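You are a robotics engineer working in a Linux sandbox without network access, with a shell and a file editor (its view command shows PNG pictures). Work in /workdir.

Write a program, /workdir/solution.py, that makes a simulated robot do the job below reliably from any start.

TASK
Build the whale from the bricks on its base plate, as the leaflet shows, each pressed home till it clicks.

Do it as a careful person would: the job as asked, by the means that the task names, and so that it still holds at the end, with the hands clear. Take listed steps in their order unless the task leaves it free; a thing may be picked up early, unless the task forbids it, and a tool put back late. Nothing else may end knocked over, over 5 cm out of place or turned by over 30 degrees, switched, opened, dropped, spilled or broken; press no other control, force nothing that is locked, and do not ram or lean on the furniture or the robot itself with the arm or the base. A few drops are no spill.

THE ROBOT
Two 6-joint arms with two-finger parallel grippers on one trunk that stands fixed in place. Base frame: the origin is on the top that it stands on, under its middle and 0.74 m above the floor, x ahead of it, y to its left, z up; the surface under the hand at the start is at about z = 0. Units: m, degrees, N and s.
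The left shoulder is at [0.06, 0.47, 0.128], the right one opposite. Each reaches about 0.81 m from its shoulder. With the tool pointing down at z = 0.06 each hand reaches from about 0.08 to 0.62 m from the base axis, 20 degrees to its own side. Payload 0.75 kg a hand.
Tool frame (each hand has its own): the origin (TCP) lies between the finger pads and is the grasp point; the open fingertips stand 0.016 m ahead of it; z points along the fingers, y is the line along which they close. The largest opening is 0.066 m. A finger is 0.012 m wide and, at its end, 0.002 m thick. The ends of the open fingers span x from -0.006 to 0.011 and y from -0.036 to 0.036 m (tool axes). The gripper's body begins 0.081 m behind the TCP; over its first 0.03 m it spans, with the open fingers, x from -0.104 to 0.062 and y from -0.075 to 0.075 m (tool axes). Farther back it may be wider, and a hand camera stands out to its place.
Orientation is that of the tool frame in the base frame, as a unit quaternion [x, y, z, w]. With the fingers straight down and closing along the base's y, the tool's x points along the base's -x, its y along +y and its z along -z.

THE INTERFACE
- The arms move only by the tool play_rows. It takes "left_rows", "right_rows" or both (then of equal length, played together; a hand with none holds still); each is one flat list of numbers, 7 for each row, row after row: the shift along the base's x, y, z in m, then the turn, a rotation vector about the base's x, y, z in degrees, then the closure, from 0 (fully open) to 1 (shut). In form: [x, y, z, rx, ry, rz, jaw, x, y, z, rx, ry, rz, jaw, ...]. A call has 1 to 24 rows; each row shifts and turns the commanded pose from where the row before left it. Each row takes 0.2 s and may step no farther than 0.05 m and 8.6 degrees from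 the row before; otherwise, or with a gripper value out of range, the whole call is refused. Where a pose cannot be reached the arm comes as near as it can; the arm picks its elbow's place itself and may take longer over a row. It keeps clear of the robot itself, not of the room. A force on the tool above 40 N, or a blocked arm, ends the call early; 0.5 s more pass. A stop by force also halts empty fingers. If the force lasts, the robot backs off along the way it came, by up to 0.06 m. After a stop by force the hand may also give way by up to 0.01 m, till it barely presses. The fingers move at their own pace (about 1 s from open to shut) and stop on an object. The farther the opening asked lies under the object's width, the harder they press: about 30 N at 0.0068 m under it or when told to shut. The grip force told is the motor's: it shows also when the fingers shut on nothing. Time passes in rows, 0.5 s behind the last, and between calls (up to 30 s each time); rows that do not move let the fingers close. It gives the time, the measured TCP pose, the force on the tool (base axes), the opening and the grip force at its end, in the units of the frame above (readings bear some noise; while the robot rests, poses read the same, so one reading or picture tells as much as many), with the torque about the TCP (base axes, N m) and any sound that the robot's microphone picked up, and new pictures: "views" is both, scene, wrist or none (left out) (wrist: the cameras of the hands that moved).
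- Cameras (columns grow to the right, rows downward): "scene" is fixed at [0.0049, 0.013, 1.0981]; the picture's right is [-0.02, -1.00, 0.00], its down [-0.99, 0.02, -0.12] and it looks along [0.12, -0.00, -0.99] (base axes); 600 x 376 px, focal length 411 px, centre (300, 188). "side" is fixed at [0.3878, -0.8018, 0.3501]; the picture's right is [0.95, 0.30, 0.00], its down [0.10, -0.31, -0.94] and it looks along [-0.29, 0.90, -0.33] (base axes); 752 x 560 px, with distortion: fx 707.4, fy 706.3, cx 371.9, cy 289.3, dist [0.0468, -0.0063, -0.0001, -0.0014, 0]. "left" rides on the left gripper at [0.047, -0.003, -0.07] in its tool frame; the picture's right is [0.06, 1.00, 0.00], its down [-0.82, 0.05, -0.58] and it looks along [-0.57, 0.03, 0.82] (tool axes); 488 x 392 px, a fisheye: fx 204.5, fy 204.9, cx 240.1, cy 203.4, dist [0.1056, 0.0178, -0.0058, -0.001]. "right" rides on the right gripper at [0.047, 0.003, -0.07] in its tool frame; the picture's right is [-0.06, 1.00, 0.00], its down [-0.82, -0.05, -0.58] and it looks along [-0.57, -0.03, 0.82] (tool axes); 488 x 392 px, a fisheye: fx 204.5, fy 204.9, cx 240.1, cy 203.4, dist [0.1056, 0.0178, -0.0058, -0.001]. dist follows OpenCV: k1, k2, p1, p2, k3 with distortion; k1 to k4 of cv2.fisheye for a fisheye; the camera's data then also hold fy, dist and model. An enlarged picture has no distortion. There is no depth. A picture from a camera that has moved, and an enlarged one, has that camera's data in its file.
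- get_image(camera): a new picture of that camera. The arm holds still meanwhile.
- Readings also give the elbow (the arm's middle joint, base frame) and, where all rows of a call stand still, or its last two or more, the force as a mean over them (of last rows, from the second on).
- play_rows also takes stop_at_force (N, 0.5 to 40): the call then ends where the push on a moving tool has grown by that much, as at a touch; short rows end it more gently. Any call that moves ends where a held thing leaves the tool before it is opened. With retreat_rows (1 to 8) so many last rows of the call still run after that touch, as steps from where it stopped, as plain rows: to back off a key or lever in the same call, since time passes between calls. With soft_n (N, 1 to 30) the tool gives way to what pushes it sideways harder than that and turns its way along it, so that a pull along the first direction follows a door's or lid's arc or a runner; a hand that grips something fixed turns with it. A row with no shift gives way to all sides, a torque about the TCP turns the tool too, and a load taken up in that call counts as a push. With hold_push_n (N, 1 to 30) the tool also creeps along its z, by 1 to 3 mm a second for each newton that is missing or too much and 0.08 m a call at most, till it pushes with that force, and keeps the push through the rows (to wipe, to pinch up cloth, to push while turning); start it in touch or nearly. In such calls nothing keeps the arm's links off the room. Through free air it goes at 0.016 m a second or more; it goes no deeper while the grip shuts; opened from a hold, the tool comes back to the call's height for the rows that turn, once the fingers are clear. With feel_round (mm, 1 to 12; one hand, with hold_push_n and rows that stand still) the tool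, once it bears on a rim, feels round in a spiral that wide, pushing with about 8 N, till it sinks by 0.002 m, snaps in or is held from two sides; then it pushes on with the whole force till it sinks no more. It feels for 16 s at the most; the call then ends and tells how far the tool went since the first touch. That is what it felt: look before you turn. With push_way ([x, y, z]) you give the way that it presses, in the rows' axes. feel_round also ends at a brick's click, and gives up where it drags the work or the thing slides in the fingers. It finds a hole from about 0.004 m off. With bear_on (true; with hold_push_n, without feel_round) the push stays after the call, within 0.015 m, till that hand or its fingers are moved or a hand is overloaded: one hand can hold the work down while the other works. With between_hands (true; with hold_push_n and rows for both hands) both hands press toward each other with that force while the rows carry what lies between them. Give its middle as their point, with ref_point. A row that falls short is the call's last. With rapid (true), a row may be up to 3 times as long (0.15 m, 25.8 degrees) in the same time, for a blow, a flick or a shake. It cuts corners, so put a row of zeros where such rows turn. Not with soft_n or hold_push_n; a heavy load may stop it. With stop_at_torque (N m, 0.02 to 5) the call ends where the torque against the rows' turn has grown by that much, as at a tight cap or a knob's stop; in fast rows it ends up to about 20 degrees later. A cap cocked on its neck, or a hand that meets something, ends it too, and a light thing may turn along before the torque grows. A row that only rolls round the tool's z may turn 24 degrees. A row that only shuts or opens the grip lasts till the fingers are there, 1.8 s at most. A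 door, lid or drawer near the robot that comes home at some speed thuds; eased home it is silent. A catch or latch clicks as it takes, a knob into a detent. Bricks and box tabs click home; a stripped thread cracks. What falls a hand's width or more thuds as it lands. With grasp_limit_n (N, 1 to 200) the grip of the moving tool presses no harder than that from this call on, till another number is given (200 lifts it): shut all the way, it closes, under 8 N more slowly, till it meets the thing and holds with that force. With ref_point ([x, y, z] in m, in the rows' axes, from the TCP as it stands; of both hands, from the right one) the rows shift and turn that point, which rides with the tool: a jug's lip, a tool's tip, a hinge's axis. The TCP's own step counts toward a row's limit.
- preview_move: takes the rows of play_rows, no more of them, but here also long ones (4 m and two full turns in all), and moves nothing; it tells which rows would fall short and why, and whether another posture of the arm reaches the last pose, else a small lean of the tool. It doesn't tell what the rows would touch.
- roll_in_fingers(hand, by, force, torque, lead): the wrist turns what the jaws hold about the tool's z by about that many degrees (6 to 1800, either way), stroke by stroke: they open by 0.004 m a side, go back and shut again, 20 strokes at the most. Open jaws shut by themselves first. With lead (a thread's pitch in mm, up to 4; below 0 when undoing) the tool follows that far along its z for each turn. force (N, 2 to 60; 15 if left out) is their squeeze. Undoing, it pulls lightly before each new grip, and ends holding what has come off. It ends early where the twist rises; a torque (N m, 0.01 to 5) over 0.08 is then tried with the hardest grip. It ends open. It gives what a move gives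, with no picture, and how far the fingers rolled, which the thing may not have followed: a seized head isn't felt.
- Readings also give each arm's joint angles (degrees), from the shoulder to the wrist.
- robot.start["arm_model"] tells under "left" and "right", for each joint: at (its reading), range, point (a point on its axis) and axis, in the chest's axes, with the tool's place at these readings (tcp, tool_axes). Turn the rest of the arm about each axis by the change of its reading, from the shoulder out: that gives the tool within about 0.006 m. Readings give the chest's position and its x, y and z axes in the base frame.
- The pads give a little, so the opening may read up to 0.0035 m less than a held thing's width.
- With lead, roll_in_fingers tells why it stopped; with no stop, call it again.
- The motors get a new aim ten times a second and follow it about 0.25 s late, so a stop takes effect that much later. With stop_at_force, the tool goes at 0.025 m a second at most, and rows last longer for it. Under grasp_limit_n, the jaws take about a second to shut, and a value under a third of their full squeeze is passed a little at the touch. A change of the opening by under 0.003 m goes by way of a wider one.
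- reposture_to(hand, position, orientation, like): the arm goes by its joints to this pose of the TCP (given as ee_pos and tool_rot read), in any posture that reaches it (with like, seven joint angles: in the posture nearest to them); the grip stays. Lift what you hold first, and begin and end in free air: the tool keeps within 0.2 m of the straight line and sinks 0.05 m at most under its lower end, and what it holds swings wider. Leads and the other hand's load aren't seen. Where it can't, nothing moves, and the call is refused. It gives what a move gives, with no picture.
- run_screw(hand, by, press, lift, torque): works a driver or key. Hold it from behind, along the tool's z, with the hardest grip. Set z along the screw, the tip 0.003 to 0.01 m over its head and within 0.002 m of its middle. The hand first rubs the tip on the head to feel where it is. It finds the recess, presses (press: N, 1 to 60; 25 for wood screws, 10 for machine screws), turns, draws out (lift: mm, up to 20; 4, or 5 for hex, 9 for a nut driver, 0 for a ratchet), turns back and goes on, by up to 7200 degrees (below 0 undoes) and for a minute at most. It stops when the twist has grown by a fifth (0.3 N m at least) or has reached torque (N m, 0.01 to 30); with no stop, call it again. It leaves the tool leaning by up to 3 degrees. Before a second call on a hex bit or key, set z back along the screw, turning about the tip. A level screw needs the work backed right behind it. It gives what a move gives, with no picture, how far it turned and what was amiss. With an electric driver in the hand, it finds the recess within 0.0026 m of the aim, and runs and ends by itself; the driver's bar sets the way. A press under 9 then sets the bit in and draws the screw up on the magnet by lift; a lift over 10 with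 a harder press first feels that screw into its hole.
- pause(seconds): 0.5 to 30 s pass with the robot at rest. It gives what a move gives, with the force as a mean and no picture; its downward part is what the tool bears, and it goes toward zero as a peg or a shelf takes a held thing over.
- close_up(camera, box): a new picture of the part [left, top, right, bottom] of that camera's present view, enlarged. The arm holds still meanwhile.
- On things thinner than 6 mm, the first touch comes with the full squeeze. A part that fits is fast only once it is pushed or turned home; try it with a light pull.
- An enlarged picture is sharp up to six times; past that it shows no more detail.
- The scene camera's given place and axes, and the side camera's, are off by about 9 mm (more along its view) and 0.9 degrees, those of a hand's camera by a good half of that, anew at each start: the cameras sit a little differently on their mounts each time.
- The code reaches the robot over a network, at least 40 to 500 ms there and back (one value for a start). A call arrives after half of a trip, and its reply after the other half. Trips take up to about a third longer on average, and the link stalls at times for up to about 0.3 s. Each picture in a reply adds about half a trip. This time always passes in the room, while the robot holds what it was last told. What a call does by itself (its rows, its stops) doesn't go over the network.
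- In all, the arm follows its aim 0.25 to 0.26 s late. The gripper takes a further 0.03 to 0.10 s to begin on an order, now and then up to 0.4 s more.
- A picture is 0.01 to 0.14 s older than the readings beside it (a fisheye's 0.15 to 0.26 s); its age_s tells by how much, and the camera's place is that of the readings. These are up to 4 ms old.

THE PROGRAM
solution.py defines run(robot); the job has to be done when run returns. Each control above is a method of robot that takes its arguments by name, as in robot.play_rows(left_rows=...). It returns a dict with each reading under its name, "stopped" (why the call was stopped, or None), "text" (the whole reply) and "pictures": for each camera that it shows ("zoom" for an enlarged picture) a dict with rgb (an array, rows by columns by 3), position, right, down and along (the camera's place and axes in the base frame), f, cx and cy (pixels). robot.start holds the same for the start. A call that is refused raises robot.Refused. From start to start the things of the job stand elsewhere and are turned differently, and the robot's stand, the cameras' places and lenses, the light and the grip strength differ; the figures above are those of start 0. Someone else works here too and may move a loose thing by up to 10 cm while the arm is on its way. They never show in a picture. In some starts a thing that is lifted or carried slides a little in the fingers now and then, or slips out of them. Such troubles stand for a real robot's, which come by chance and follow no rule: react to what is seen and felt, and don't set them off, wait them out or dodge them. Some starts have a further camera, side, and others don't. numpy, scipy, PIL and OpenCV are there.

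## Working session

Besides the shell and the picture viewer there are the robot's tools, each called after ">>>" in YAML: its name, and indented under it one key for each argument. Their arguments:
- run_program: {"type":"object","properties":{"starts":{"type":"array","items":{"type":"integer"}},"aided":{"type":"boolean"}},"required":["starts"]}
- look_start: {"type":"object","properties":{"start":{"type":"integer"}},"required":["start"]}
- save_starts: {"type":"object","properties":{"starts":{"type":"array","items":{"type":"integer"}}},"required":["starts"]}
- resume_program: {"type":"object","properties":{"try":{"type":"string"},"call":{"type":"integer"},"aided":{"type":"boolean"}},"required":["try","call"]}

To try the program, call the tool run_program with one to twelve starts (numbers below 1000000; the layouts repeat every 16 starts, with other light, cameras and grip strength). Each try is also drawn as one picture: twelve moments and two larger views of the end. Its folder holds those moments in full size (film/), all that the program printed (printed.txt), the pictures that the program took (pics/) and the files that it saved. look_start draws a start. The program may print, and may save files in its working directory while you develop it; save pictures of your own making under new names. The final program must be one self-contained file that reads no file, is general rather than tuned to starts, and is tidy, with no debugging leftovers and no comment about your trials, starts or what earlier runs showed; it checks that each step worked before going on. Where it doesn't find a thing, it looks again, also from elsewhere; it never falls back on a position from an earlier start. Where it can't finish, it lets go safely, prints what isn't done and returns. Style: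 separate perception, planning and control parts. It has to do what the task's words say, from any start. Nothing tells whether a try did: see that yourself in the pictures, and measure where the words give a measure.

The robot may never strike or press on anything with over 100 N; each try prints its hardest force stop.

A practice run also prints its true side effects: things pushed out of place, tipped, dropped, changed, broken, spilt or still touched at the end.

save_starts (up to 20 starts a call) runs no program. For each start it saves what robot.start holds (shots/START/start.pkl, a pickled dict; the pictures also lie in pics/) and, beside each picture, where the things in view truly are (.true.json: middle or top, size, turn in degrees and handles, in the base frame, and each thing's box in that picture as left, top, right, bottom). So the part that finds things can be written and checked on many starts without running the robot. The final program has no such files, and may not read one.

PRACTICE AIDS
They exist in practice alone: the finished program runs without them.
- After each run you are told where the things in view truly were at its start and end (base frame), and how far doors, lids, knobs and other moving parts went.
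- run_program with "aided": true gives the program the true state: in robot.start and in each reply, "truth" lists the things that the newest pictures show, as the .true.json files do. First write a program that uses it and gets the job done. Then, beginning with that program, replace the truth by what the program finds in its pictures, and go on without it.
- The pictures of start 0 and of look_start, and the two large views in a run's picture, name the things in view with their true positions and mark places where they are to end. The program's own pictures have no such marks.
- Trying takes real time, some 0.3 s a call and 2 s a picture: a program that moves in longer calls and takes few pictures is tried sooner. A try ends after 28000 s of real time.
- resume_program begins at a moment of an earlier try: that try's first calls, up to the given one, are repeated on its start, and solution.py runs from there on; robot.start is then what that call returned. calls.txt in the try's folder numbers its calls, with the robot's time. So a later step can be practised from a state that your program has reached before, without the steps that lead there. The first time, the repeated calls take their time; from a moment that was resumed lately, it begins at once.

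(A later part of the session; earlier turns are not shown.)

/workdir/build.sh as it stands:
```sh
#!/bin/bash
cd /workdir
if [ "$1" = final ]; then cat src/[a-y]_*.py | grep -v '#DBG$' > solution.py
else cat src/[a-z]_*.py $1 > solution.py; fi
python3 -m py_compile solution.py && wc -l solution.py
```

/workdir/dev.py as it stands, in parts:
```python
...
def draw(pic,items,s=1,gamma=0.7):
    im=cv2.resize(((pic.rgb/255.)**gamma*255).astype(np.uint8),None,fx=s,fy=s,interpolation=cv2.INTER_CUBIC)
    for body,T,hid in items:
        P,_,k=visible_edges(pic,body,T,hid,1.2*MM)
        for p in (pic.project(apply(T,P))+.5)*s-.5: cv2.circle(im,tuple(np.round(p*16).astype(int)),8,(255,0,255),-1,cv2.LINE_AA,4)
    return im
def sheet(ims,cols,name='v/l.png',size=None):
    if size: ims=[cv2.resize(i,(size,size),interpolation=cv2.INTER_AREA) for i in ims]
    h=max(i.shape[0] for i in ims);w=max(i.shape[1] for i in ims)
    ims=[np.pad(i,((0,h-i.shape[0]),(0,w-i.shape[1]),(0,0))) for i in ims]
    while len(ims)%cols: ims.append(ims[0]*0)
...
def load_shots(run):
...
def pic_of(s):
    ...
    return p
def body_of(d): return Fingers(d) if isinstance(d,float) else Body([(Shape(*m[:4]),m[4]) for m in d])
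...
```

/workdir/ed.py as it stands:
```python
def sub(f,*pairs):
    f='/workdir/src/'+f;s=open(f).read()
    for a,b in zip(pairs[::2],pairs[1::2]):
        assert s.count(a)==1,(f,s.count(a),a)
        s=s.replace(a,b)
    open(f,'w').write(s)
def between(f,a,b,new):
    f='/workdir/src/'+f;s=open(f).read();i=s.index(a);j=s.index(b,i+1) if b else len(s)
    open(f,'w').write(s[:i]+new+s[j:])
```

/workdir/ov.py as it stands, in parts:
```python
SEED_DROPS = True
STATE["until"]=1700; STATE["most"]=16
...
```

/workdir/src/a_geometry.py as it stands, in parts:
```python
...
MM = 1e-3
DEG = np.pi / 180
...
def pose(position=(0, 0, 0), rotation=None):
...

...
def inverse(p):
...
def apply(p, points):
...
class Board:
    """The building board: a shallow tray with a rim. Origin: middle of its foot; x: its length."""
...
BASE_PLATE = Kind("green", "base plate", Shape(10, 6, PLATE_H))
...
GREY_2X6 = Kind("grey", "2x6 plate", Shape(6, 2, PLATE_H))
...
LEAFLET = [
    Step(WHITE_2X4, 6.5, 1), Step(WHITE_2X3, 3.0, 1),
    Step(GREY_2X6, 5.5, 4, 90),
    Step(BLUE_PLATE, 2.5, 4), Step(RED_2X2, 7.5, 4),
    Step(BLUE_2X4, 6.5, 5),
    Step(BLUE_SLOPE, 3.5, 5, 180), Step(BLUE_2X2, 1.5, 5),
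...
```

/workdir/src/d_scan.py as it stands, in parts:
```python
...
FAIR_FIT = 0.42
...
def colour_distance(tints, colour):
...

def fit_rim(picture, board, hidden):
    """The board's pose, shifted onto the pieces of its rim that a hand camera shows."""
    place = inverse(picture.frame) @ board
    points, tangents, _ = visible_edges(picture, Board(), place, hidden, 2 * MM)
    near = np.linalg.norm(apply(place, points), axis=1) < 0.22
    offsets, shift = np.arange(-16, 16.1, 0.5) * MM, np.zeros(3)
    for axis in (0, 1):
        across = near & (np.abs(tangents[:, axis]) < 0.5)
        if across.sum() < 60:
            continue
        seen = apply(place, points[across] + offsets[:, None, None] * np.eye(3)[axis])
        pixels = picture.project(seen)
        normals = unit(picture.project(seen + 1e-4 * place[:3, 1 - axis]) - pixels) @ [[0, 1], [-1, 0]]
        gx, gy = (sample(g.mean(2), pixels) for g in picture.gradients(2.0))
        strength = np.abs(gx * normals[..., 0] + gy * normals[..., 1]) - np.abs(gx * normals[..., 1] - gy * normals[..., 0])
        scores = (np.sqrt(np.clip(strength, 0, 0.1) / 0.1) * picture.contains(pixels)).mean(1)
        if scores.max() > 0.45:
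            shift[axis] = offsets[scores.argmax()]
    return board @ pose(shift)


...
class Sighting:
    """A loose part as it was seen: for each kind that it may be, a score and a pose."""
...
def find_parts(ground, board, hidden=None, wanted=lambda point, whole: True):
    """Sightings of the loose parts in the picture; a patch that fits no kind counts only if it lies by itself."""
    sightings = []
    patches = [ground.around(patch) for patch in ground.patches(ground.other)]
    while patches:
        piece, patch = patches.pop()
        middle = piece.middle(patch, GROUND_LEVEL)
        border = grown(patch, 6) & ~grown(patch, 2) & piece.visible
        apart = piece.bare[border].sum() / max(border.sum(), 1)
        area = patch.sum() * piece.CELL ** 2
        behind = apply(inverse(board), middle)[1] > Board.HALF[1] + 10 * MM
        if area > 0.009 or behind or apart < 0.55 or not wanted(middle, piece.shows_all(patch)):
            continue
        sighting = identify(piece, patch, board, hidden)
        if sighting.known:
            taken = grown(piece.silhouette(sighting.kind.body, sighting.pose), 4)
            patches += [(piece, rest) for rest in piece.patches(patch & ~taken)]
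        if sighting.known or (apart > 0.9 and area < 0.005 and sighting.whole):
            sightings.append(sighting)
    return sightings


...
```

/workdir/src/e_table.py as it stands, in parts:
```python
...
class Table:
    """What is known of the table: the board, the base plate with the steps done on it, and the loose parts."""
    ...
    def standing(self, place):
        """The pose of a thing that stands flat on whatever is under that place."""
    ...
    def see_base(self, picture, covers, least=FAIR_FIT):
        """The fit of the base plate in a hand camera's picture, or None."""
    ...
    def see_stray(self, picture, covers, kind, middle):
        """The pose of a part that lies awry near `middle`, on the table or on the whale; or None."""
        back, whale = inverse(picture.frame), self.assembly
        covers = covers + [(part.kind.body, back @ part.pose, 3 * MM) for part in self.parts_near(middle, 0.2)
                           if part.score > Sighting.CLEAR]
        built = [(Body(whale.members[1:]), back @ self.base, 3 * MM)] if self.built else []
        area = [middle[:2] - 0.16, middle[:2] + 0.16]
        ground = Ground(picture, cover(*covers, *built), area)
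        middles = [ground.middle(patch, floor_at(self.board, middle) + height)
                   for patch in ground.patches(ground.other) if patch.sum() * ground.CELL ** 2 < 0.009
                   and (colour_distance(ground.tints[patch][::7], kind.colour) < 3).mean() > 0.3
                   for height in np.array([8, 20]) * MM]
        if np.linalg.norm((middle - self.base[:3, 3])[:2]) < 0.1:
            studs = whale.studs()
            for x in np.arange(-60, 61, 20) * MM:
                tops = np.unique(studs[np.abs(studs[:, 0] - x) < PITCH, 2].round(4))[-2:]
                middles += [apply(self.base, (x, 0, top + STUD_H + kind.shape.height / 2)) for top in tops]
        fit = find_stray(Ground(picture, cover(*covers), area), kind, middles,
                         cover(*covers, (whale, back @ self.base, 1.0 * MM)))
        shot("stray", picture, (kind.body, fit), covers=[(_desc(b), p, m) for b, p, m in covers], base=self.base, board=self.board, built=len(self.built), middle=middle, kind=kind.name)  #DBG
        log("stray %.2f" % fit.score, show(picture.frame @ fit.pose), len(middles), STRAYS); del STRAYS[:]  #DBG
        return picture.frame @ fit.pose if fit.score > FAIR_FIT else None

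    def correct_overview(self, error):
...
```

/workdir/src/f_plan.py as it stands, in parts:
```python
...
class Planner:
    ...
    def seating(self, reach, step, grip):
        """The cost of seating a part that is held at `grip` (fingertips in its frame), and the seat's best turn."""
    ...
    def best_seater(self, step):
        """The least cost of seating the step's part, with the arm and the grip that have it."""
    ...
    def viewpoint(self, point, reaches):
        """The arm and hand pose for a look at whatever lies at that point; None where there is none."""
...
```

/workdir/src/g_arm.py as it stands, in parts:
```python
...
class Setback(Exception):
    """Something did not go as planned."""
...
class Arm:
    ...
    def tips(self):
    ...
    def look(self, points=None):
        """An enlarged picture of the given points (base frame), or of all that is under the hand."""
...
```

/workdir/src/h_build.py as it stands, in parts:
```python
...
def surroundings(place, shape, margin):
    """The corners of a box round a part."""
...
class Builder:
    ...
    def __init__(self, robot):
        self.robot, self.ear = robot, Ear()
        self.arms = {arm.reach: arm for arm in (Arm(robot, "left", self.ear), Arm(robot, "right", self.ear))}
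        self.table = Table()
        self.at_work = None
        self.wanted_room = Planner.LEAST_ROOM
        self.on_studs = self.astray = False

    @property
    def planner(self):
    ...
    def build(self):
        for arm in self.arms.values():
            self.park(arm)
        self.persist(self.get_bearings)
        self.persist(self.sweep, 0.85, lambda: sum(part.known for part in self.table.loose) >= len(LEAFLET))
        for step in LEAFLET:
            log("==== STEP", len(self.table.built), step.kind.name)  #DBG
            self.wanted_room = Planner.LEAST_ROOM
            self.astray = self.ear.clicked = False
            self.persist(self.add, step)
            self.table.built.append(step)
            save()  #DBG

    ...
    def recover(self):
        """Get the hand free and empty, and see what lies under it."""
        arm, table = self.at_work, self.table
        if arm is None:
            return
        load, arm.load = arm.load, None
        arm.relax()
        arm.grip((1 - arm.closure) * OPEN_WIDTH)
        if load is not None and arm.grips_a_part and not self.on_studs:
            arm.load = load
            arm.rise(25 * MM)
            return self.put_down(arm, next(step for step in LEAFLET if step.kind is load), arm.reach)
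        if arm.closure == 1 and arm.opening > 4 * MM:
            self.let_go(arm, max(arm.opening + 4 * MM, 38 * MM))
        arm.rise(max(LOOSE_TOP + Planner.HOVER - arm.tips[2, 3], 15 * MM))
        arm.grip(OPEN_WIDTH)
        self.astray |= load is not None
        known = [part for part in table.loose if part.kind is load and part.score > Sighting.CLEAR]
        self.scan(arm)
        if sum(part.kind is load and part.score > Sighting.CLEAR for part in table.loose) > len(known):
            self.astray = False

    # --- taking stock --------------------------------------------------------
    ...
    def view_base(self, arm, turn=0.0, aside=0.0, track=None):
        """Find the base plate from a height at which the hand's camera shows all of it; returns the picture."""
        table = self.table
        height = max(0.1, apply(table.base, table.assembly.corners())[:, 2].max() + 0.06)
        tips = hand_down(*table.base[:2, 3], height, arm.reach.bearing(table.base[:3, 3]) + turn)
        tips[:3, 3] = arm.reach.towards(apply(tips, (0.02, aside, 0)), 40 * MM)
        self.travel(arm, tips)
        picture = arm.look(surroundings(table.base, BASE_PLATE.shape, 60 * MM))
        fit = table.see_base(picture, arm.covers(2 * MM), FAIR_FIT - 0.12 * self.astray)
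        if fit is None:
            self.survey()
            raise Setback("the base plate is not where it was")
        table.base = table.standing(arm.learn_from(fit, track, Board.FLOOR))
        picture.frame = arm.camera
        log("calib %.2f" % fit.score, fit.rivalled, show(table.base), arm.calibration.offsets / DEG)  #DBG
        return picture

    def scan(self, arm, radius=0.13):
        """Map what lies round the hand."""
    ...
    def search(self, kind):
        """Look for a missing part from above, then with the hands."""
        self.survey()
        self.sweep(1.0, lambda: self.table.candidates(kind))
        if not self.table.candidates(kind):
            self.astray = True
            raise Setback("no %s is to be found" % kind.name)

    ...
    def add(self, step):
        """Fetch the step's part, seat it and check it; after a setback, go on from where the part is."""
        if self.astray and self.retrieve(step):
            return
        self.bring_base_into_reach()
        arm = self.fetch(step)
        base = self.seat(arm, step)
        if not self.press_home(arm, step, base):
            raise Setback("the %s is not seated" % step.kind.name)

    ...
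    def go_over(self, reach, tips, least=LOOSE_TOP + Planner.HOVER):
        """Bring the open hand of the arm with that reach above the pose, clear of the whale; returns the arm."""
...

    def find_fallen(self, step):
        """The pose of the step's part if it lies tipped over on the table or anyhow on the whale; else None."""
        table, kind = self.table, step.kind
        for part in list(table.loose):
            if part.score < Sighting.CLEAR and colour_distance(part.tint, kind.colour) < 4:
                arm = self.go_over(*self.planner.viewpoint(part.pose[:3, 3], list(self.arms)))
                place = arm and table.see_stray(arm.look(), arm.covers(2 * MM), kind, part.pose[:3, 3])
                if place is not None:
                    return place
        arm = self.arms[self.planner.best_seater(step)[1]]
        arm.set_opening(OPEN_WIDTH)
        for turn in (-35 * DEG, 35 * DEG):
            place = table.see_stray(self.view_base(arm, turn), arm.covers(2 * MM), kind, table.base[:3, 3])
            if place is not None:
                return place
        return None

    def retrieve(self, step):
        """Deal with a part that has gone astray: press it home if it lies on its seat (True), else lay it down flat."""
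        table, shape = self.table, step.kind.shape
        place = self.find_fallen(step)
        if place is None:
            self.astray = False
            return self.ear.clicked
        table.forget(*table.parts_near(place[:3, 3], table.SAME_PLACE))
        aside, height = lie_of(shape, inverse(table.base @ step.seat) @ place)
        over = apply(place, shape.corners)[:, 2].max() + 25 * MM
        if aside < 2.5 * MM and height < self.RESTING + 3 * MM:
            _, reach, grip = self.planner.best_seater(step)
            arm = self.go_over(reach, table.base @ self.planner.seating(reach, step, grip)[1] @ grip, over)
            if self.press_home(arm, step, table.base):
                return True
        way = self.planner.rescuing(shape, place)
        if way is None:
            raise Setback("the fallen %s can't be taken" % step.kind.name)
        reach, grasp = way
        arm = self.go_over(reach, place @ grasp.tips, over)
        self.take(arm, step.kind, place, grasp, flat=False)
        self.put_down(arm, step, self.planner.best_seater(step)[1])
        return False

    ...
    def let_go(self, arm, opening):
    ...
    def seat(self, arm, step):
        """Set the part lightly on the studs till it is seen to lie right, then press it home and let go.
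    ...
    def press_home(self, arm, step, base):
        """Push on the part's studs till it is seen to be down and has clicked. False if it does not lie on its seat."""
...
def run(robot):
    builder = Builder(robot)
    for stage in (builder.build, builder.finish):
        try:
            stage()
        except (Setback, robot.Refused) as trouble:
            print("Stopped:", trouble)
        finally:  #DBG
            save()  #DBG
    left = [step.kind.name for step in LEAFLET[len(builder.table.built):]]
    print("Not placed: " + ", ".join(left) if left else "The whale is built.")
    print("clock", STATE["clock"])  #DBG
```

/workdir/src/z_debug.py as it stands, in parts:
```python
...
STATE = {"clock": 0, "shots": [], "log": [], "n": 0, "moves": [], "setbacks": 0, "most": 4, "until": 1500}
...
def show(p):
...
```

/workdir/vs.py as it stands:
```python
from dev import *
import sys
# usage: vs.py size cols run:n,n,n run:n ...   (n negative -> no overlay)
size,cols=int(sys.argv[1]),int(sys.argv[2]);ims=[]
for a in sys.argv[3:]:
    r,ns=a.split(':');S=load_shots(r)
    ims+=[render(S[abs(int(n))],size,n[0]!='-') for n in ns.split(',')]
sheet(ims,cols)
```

```bash
cd /workdir; sed -n '/==== STEP 2/,$p' runs/024_start37/log.txt | sed 's/  */ /g' | cut -c1-200 | head -48; python3 vs.py 420 3 024_start37:55,56,57,58,59,60 2>&1 | tail -1; cat t32.py
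```

```text
 355 ==== STEP 2 grey 2x6 plate
 355 travel right (174 -352 66.4 y62 t0.0)
 359 follow right n15 miss (-1.8 -0.3 -5.0 | -0.7 0.7 0.2) F [3.5 2.3 2.5]
 359 rim (-10.5 -0.0 0.0 | 0.0 0.0 0.0)
 359 #53 scan
 359 scan [grey 2x6 plate 1.90 (167 -346 -1.0 y61 t0.3)]
 359 plan right open 0.046 centred True direct True
 367 follow right n6 miss (2.4 1.0 0.6 | 0.4 -0.2 -0.1) F [-3.4 -1.7 0.6]
 367 #54 take
 367 take 0.65 (0.0 -0.9 0.4 | -0.2 -0.2 -0.0) [-2.63 -0.57 0.38 4.8 -0.64 -0.45]
 370 follow right n4 miss (-0.9 1.4 1.2 | 0.3 -0.3 0.1) F [ 0.3 -0.5 -1.2]
 371 trim miss (-0.6 -0.5 -1.0 | -0.5 -0.3 -0.3)
 372 trim miss (1.2 0.9 1.1 | 0.2 -1.0 0.1)
 373 trim miss (-0.9 -1.2 -1.8 | -0.8 -0.2 0.1)
 374 grip 30.7 (-0.6 -1.1 -1.7 | -0.7 -0.1 0.3)
 376 follow right n3 miss (0.3 0.1 0.6 | -0.3 0.2 0.1) F [-3.1 -0.5 0.4]
 376 #55 held
 376 held 0.63 slid (-0.4 -0.2 -0.4 | 0.3 0.0 0.3) at [ 0.9 -0.15 4.12]
 376 travel right (393 -110 57.7 y-33 t0.9)
 381 follow right n19 miss (0.0 1.8 4.3 | 0.4 -0.4 -0.4) F [-3.3 -2.8 -1.9]
 381 #56 held
 381 held 0.58 slid (-1.1 -0.1 0.8 | 1.2 -11.1 -0.0) at [-0.22 -0.24 4.96]
 381 hover 0.63 False (1.3 -3.2 0.4 | -0.1 -0.4 0.2) [-2.62 -0.49 0.25 4.86 -0.58 -0.54]
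 384 follow right n2 miss (-2.2 -0.3 0.9 | -0.2 -0.1 -0.1) F [-0.4 0. -0.2]
 384 DROP (-1 -3 13.4 y180 t11.0)
 386 opening 0.0002
 386 SETBACK the grey 2x6 plate slipped out of the fingers
 388 follow right n3 miss (0.0 -0.7 0.9 | -0.1 0.1 0.2) F [5.4 5. 1. ]
 390 rim (7.0 0.0 0.0 | 0.0 0.0 0.0)
 390 #57 scan
 390 scan []
 390 travel right (104 -184 66.4 y90 t0.0)
 398 follow right n30 miss (1.7 0.6 -3.4 | -0.2 -0.2 0.1) F [ 0. -1.1 0.3]
 398 #58 stray
 398 stray 0.40 (98 -170 13.1 y73 t65.1) 2 [((0,), np.float64(0.04498434966363288), 558), ((20,), np.float64(0.06404282697989475), 648), ((40, 90), np.float64(0.1489732296884985), 548), ((65, 180), np
 398 travel right (300 -479 200.0 y-0 t0.0)
 414 follow right n18 miss (-0.0 -0.5 1.4 | -0.3 -0.5 -0.1) F [ 1.3 -0.4 -0.1]
 414 travel left (346 49 66.4 y-45 t0.0)
 420 follow left n21 miss (-1.0 -2.0 -2.9 | 0.0 0.3 -0.1) F [-1.5 1.4 0.1]
 420 #59 stray
 420 stray 0.00 (318 77 151.5 y-131 t35.5) 0 [((0,), 0.0, 0), ((20,), 0.0, 0), ((40, 90), 0.0, 0), ((65, 180), 0.0, 0)]
 420 travel left (300 479 200.0 y-0 t0.0)
 426 follow left n21 miss (0.7 -0.9 -0.0 | -0.1 0.3 -0.3) F [-3.5 0.5 -1.7]
 426 travel right (365 -130 100.0 y12 t0.0)
 430 follow right n18 miss (1.3 0.8 -1.2 | 0.1 0.1 -0.5) F [-1.6 -1.8 -1.3]
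 430 #60 base
 430 calib 0.43 False (385 -124 8.0 y57 t0.0) [-2.61 -0.49 0.27 4.85 -0.56 -0.57]
 430 stray 0.79 (502 -102 30.2 y77 t40.4) 19 [((0,), np.float64(0.39936665413987754), 650), ((20,), np.float64(0.3997985450858302), 650), ((40, 90), np.float64(0.7946651120651318), 225)]
ValueError: need at least one array to concatenate
from dev import *
import sys
S=load_shots('022_start39');ims=[]
for n in (43,45):
    s=S[n];e=s['extra'];p=pic_of(s);tb=Table();tb.base=e['base'];tb.board=e['board'];tb.built=LEAFLET[:e['built']]
    covers=[(body_of(b),T,m) for b,T,m in e['covers']]
    t0=time.process_time();f=tb.see_base(p,covers,.3);tb.base=p.frame@f.pose;print(f.score)
    P=tb.see_stray(p,covers,GREY_2X6,e['middle']);print(STATE['log'][-1],time.process_time()-t0)
    print(show(inverse(tb.base@LEAFLET[2].seat)@P))
    ims.append(draw(p,[(GREY_2X6.body,inverse(p.frame)@P,None)]))
sheet(ims,2)
```

View /workdir/v/l.png

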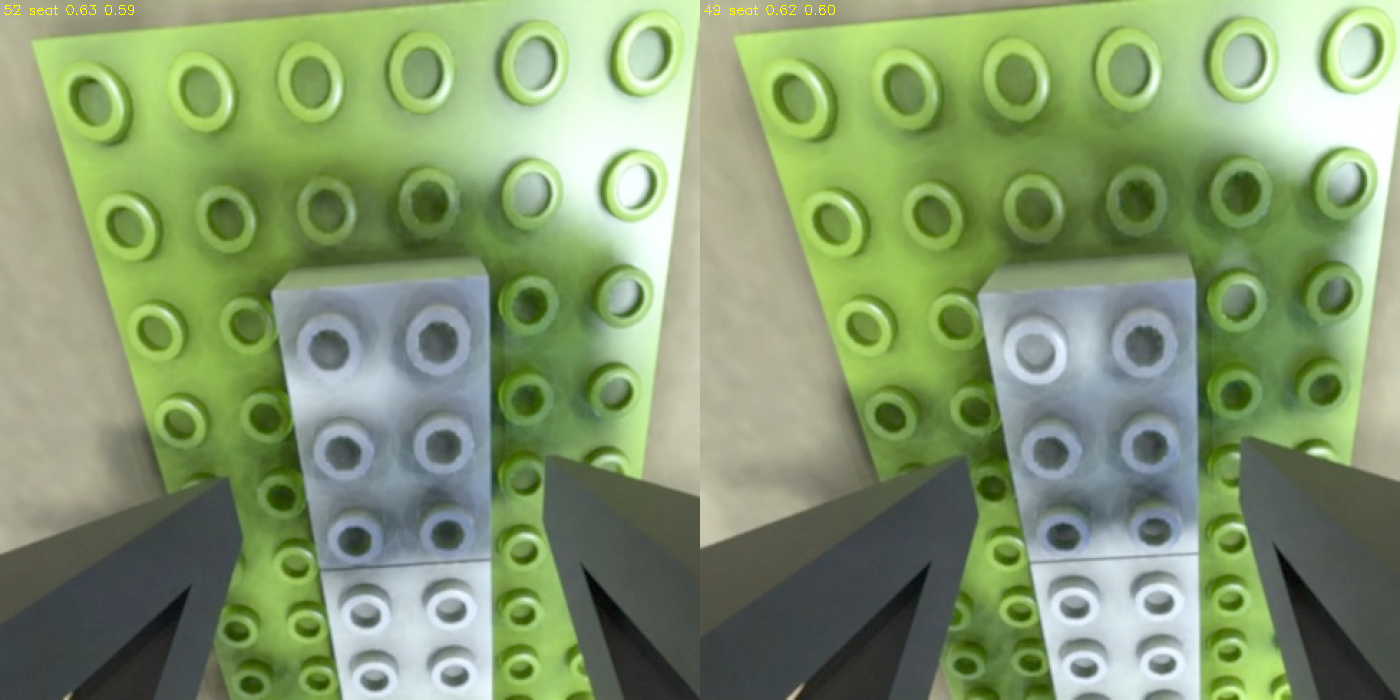

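```bash
cd /workdir; python3 vs.py 420 3 024_start37:55,56,-57,-58,-59,60 2>&1 | tail -1
```

```text
(no output)
```

View /workdir/v/l.png

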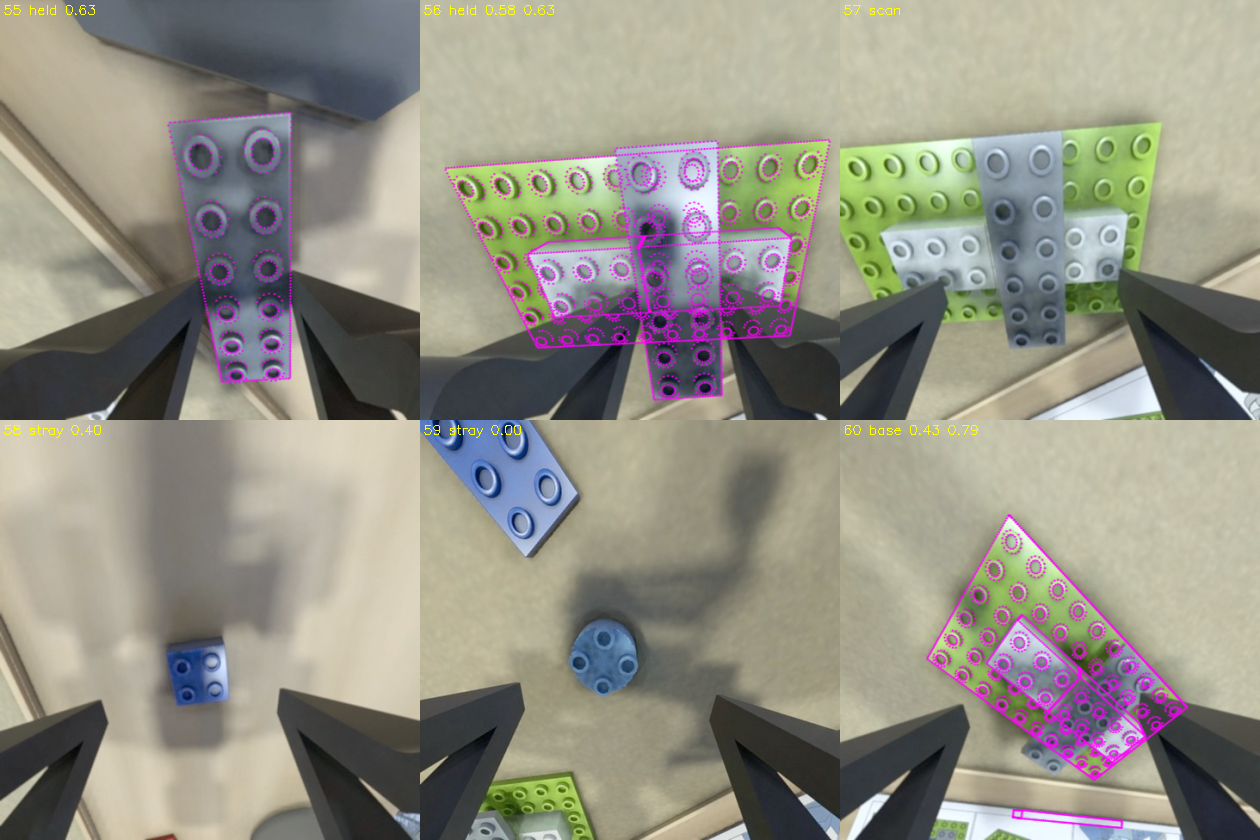

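```bash
cd /workdir; cat > e1.py <<'EOF'
from ed import *
between('h_build.py', '    def find_fallen(self, step):', '    def retrieve(self, step):', '''    def views_of(self, point, step):
        """Look at that place from several sides in turn; yields the arm and its picture."""
        table = self.table
        if np.linalg.norm((point - table.base[:3, 3])[:2]) > 0.09:
            arm = self.go_over(*self.planner.viewpoint(point, list(self.arms)))
            if arm is not None:
                yield arm, arm.look()
            return
        arm = self.go_over_seat(step, step.seat[2, 3] + 50 * MM)
        picture = arm.look(surroundings(table.base, BASE_PLATE.shape, 30 * MM))
        fit = table.see_base(picture, arm.covers(2 * MM), FAIR_FIT - 0.12)
        if fit is not None:
            table.base = table.standing(picture.frame @ fit.pose)
            yield arm, picture
        for turn in (-35 * DEG, 35 * DEG):
            yield arm, self.view_base(arm, turn)

    def find_fallen(self, step):
        """The pose of the step's part if it lies tipped over on the table or anyhow on the whale; else None."""
        table, kind = self.table, step.kind
        spots = [part.pose[:3, 3] for part in table.loose
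                 if part.score < Sighting.CLEAR and colour_distance(part.tint, kind.colour) < 4]
        spots = sorted(spots + [table.base[:3, 3], self.lost_at], key=lambda spot: np.linalg.norm((spot - self.lost_at)[:2]))
        while spots:
            for arm, picture in self.views_of(spots[0], step):
                place = table.see_stray(picture, arm.covers(2 * MM), kind, spots[0])
                if place is not None:
                    return place
            spots = [spot for spot in spots if np.linalg.norm((spot - spots[0])[:2]) > 0.06]
        return None

''')
sub('h_build.py',
'''            _, reach, grip = self.planner.best_seater(step)
            arm = self.go_over(reach, table.base @ self.planner.seating(reach, step, grip)[1] @ grip, over)
            if self.press_home(arm, step, table.base):
''','''            if self.press_home(self.go_over_seat(step, over), step, table.base):
''',
'''    def views_of(self''','''    def go_over_seat(self, step, least):
        _, reach, grip = self.planner.best_seater(step)
        return self.go_over(reach, self.table.base @ self.planner.seating(reach, step, grip)[1] @ grip, least)

    def views_of(self''',
'''        self.on_studs = self.astray = False

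    @property''','''        self.on_studs, self.lost_at = False, None

    @property''',
'''            self.astray = self.ear.clicked = False
''','''            self.lost_at, self.ear.clicked = None, False
''',
'''        self.astray |= load is not None
        known = [part for part in table.loose if part.kind is load and part.score > Sighting.CLEAR]
        self.scan(arm)
        if sum(part.kind is load and part.score > Sighting.CLEAR for part in table.loose) > len(known):
            self.astray = False
''','''        if load is not None:
            self.lost_at = arm.tips[:3, 3]
        known = [part for part in table.loose if part.kind is load and part.score > Sighting.CLEAR]
        self.scan(arm)
        if sum(part.kind is load and part.score > Sighting.CLEAR for part in table.loose) > len(known):
            self.lost_at = None
''',
'FAIR_FIT - 0.12 * self.astray)','FAIR_FIT - 0.12 * (self.lost_at is not None))',
'''            self.astray = True
            raise Setback("no %s is to be found"''','''            self.lost_at = self.table.base[:3, 3]
            raise Setback("no %s is to be found"''',
'if self.astray and self.retrieve','if self.lost_at is not None and self.retrieve',
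'''            self.astray = False
            return self.ear.clicked''','''            self.lost_at = None
            return self.ear.clicked''',
'''        self.on_studs = self.astray = False
        table.forget''','''        self.on_studs, self.lost_at = False, None
        table.forget''',
'''        self.astray = True
        self.let_go(arm, 39 * MM)''','''        self.lost_at = arm.tips[:3, 3]
        self.let_go(arm, 39 * MM)''',
'''        except (Setback, robot.Refused) as trouble:
            print("Stopped:", trouble)
''','''        except Exception as trouble:
            print("Stopped:", trouble)
            if not isinstance(trouble, Setback): import traceback; print(traceback.format_exc()[-900:])  #DBG
''')
sub('e_table.py',
'''        if np.linalg.norm((middle - self.base[:3, 3])[:2]) < 0.1:
            studs''','''        middles = [point for point in middles if not behind(self.board, point)]
        if np.linalg.norm((middle - self.base[:3, 3])[:2]) < 0.1:
            studs''',
'''        return picture.frame @ fit.pose if fit.score > FAIR_FIT else None
''','''        place = picture.frame @ fit.pose
        return place if fit.score > FAIR_FIT and not behind(self.board, place[:3, 3]) else None
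''')
sub('d_scan.py',
'''        behind = apply(inverse(board), middle)[1] > Board.HALF[1] + 10 * MM
        if area > 0.009 or behind or apart''','''        if area > 0.009 or behind(board, middle) or apart''',
'''def fit_rim(''','''def behind(board, point):
    """Whether the point lies beyond the board, where the leaflet stands."""
    return apply(inverse(board), point)[1] > Board.HALF[1] + 10 * MM


def fit_rim(''')
EOF
python3 e1.py; grep -n "astray" src/*.py; sed -i 's/^SEED_DROPS = True/SEED_DROPS = False/' ov.py; ./build.sh ov.py
cat > t32.py <<'EOF'
from dev import *
import sys
ims=[]
for run,n,kind in (('022_start39',43,GREY_2X6),('022_start39',45,GREY_2X6),('024_start37',57,GREY_2X6),('024_start37',60,GREY_2X6)):
    S=load_shots(run)
    s=S[n];e=s['extra'];p=pic_of(s);tb=Table();tb.base=e['base'];tb.board=e['board'];tb.built=LEAFLET[:2]
    covers=[(body_of(b),T,m) for b,T,m in e['covers']]
    t0=time.process_time();f=tb.see_base(p,covers,.3);tb.base=p.frame@f.pose;print(f.score)
    P=tb.see_stray(p,covers,kind,tb.base[:3,3]);print(STATE['log'][-1][:150],time.process_time()-t0)
    if P is None: continue
    print(show(inverse(tb.base@LEAFLET[2].seat)@P))
    ims.append(draw(p,[(GREY_2X6.body,inverse(p.frame)@P,None)]))
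sheet(ims,2)
EOF
OMP_NUM_THREADS=1 python3 t32.py
```

```text
src/h_build.py:378:        """Deal with a part that has gone astray: press it home if it lies on its seat (True), else lay it down flat."""
2412 solution.py
0.4197577977022678
    0 stray 0.70 (311 -30 36.4 y13 t0.6) 17 [((0,), np.float64(0.6987235014189187), 552)] 15.899621445000001
(-0 0 2.7 y-180 t0.3)
0.5059324508611127
    0 stray 0.65 (310 -29 36.1 y13 t0.5) 17 [((0,), np.float64(0.6475066001657467), 648)] 10.345525939000002
(-0 0 2.8 y180 t0.5)
0.40560843373720484
    0 stray 0.57 (396 -111 37.9 y147 t0.0) 17 [((0,), np.float64(0.5689897207278128), 554)] 15.457219925999997
(-1 -3 3.8 y-0 t0.4)
0.42925308506856275
    0 stray 0.54 (395 -108 39.5 y-33 t16.6) 17 [((0,), np.float64(0.3931426481571128), 649), ((20,), np.float64(0.3931426481571128), 649), ((40, 90),  99.67519394099999
(0 -3 5.3 y-180 t16.4)
```

```bash
cd /workdir; cat > ov0.py <<'EOF'
STATE["until"]=1500; STATE["most"]=7
EOF
./build.sh ov0.py
```

```text
2396 solution.py
```

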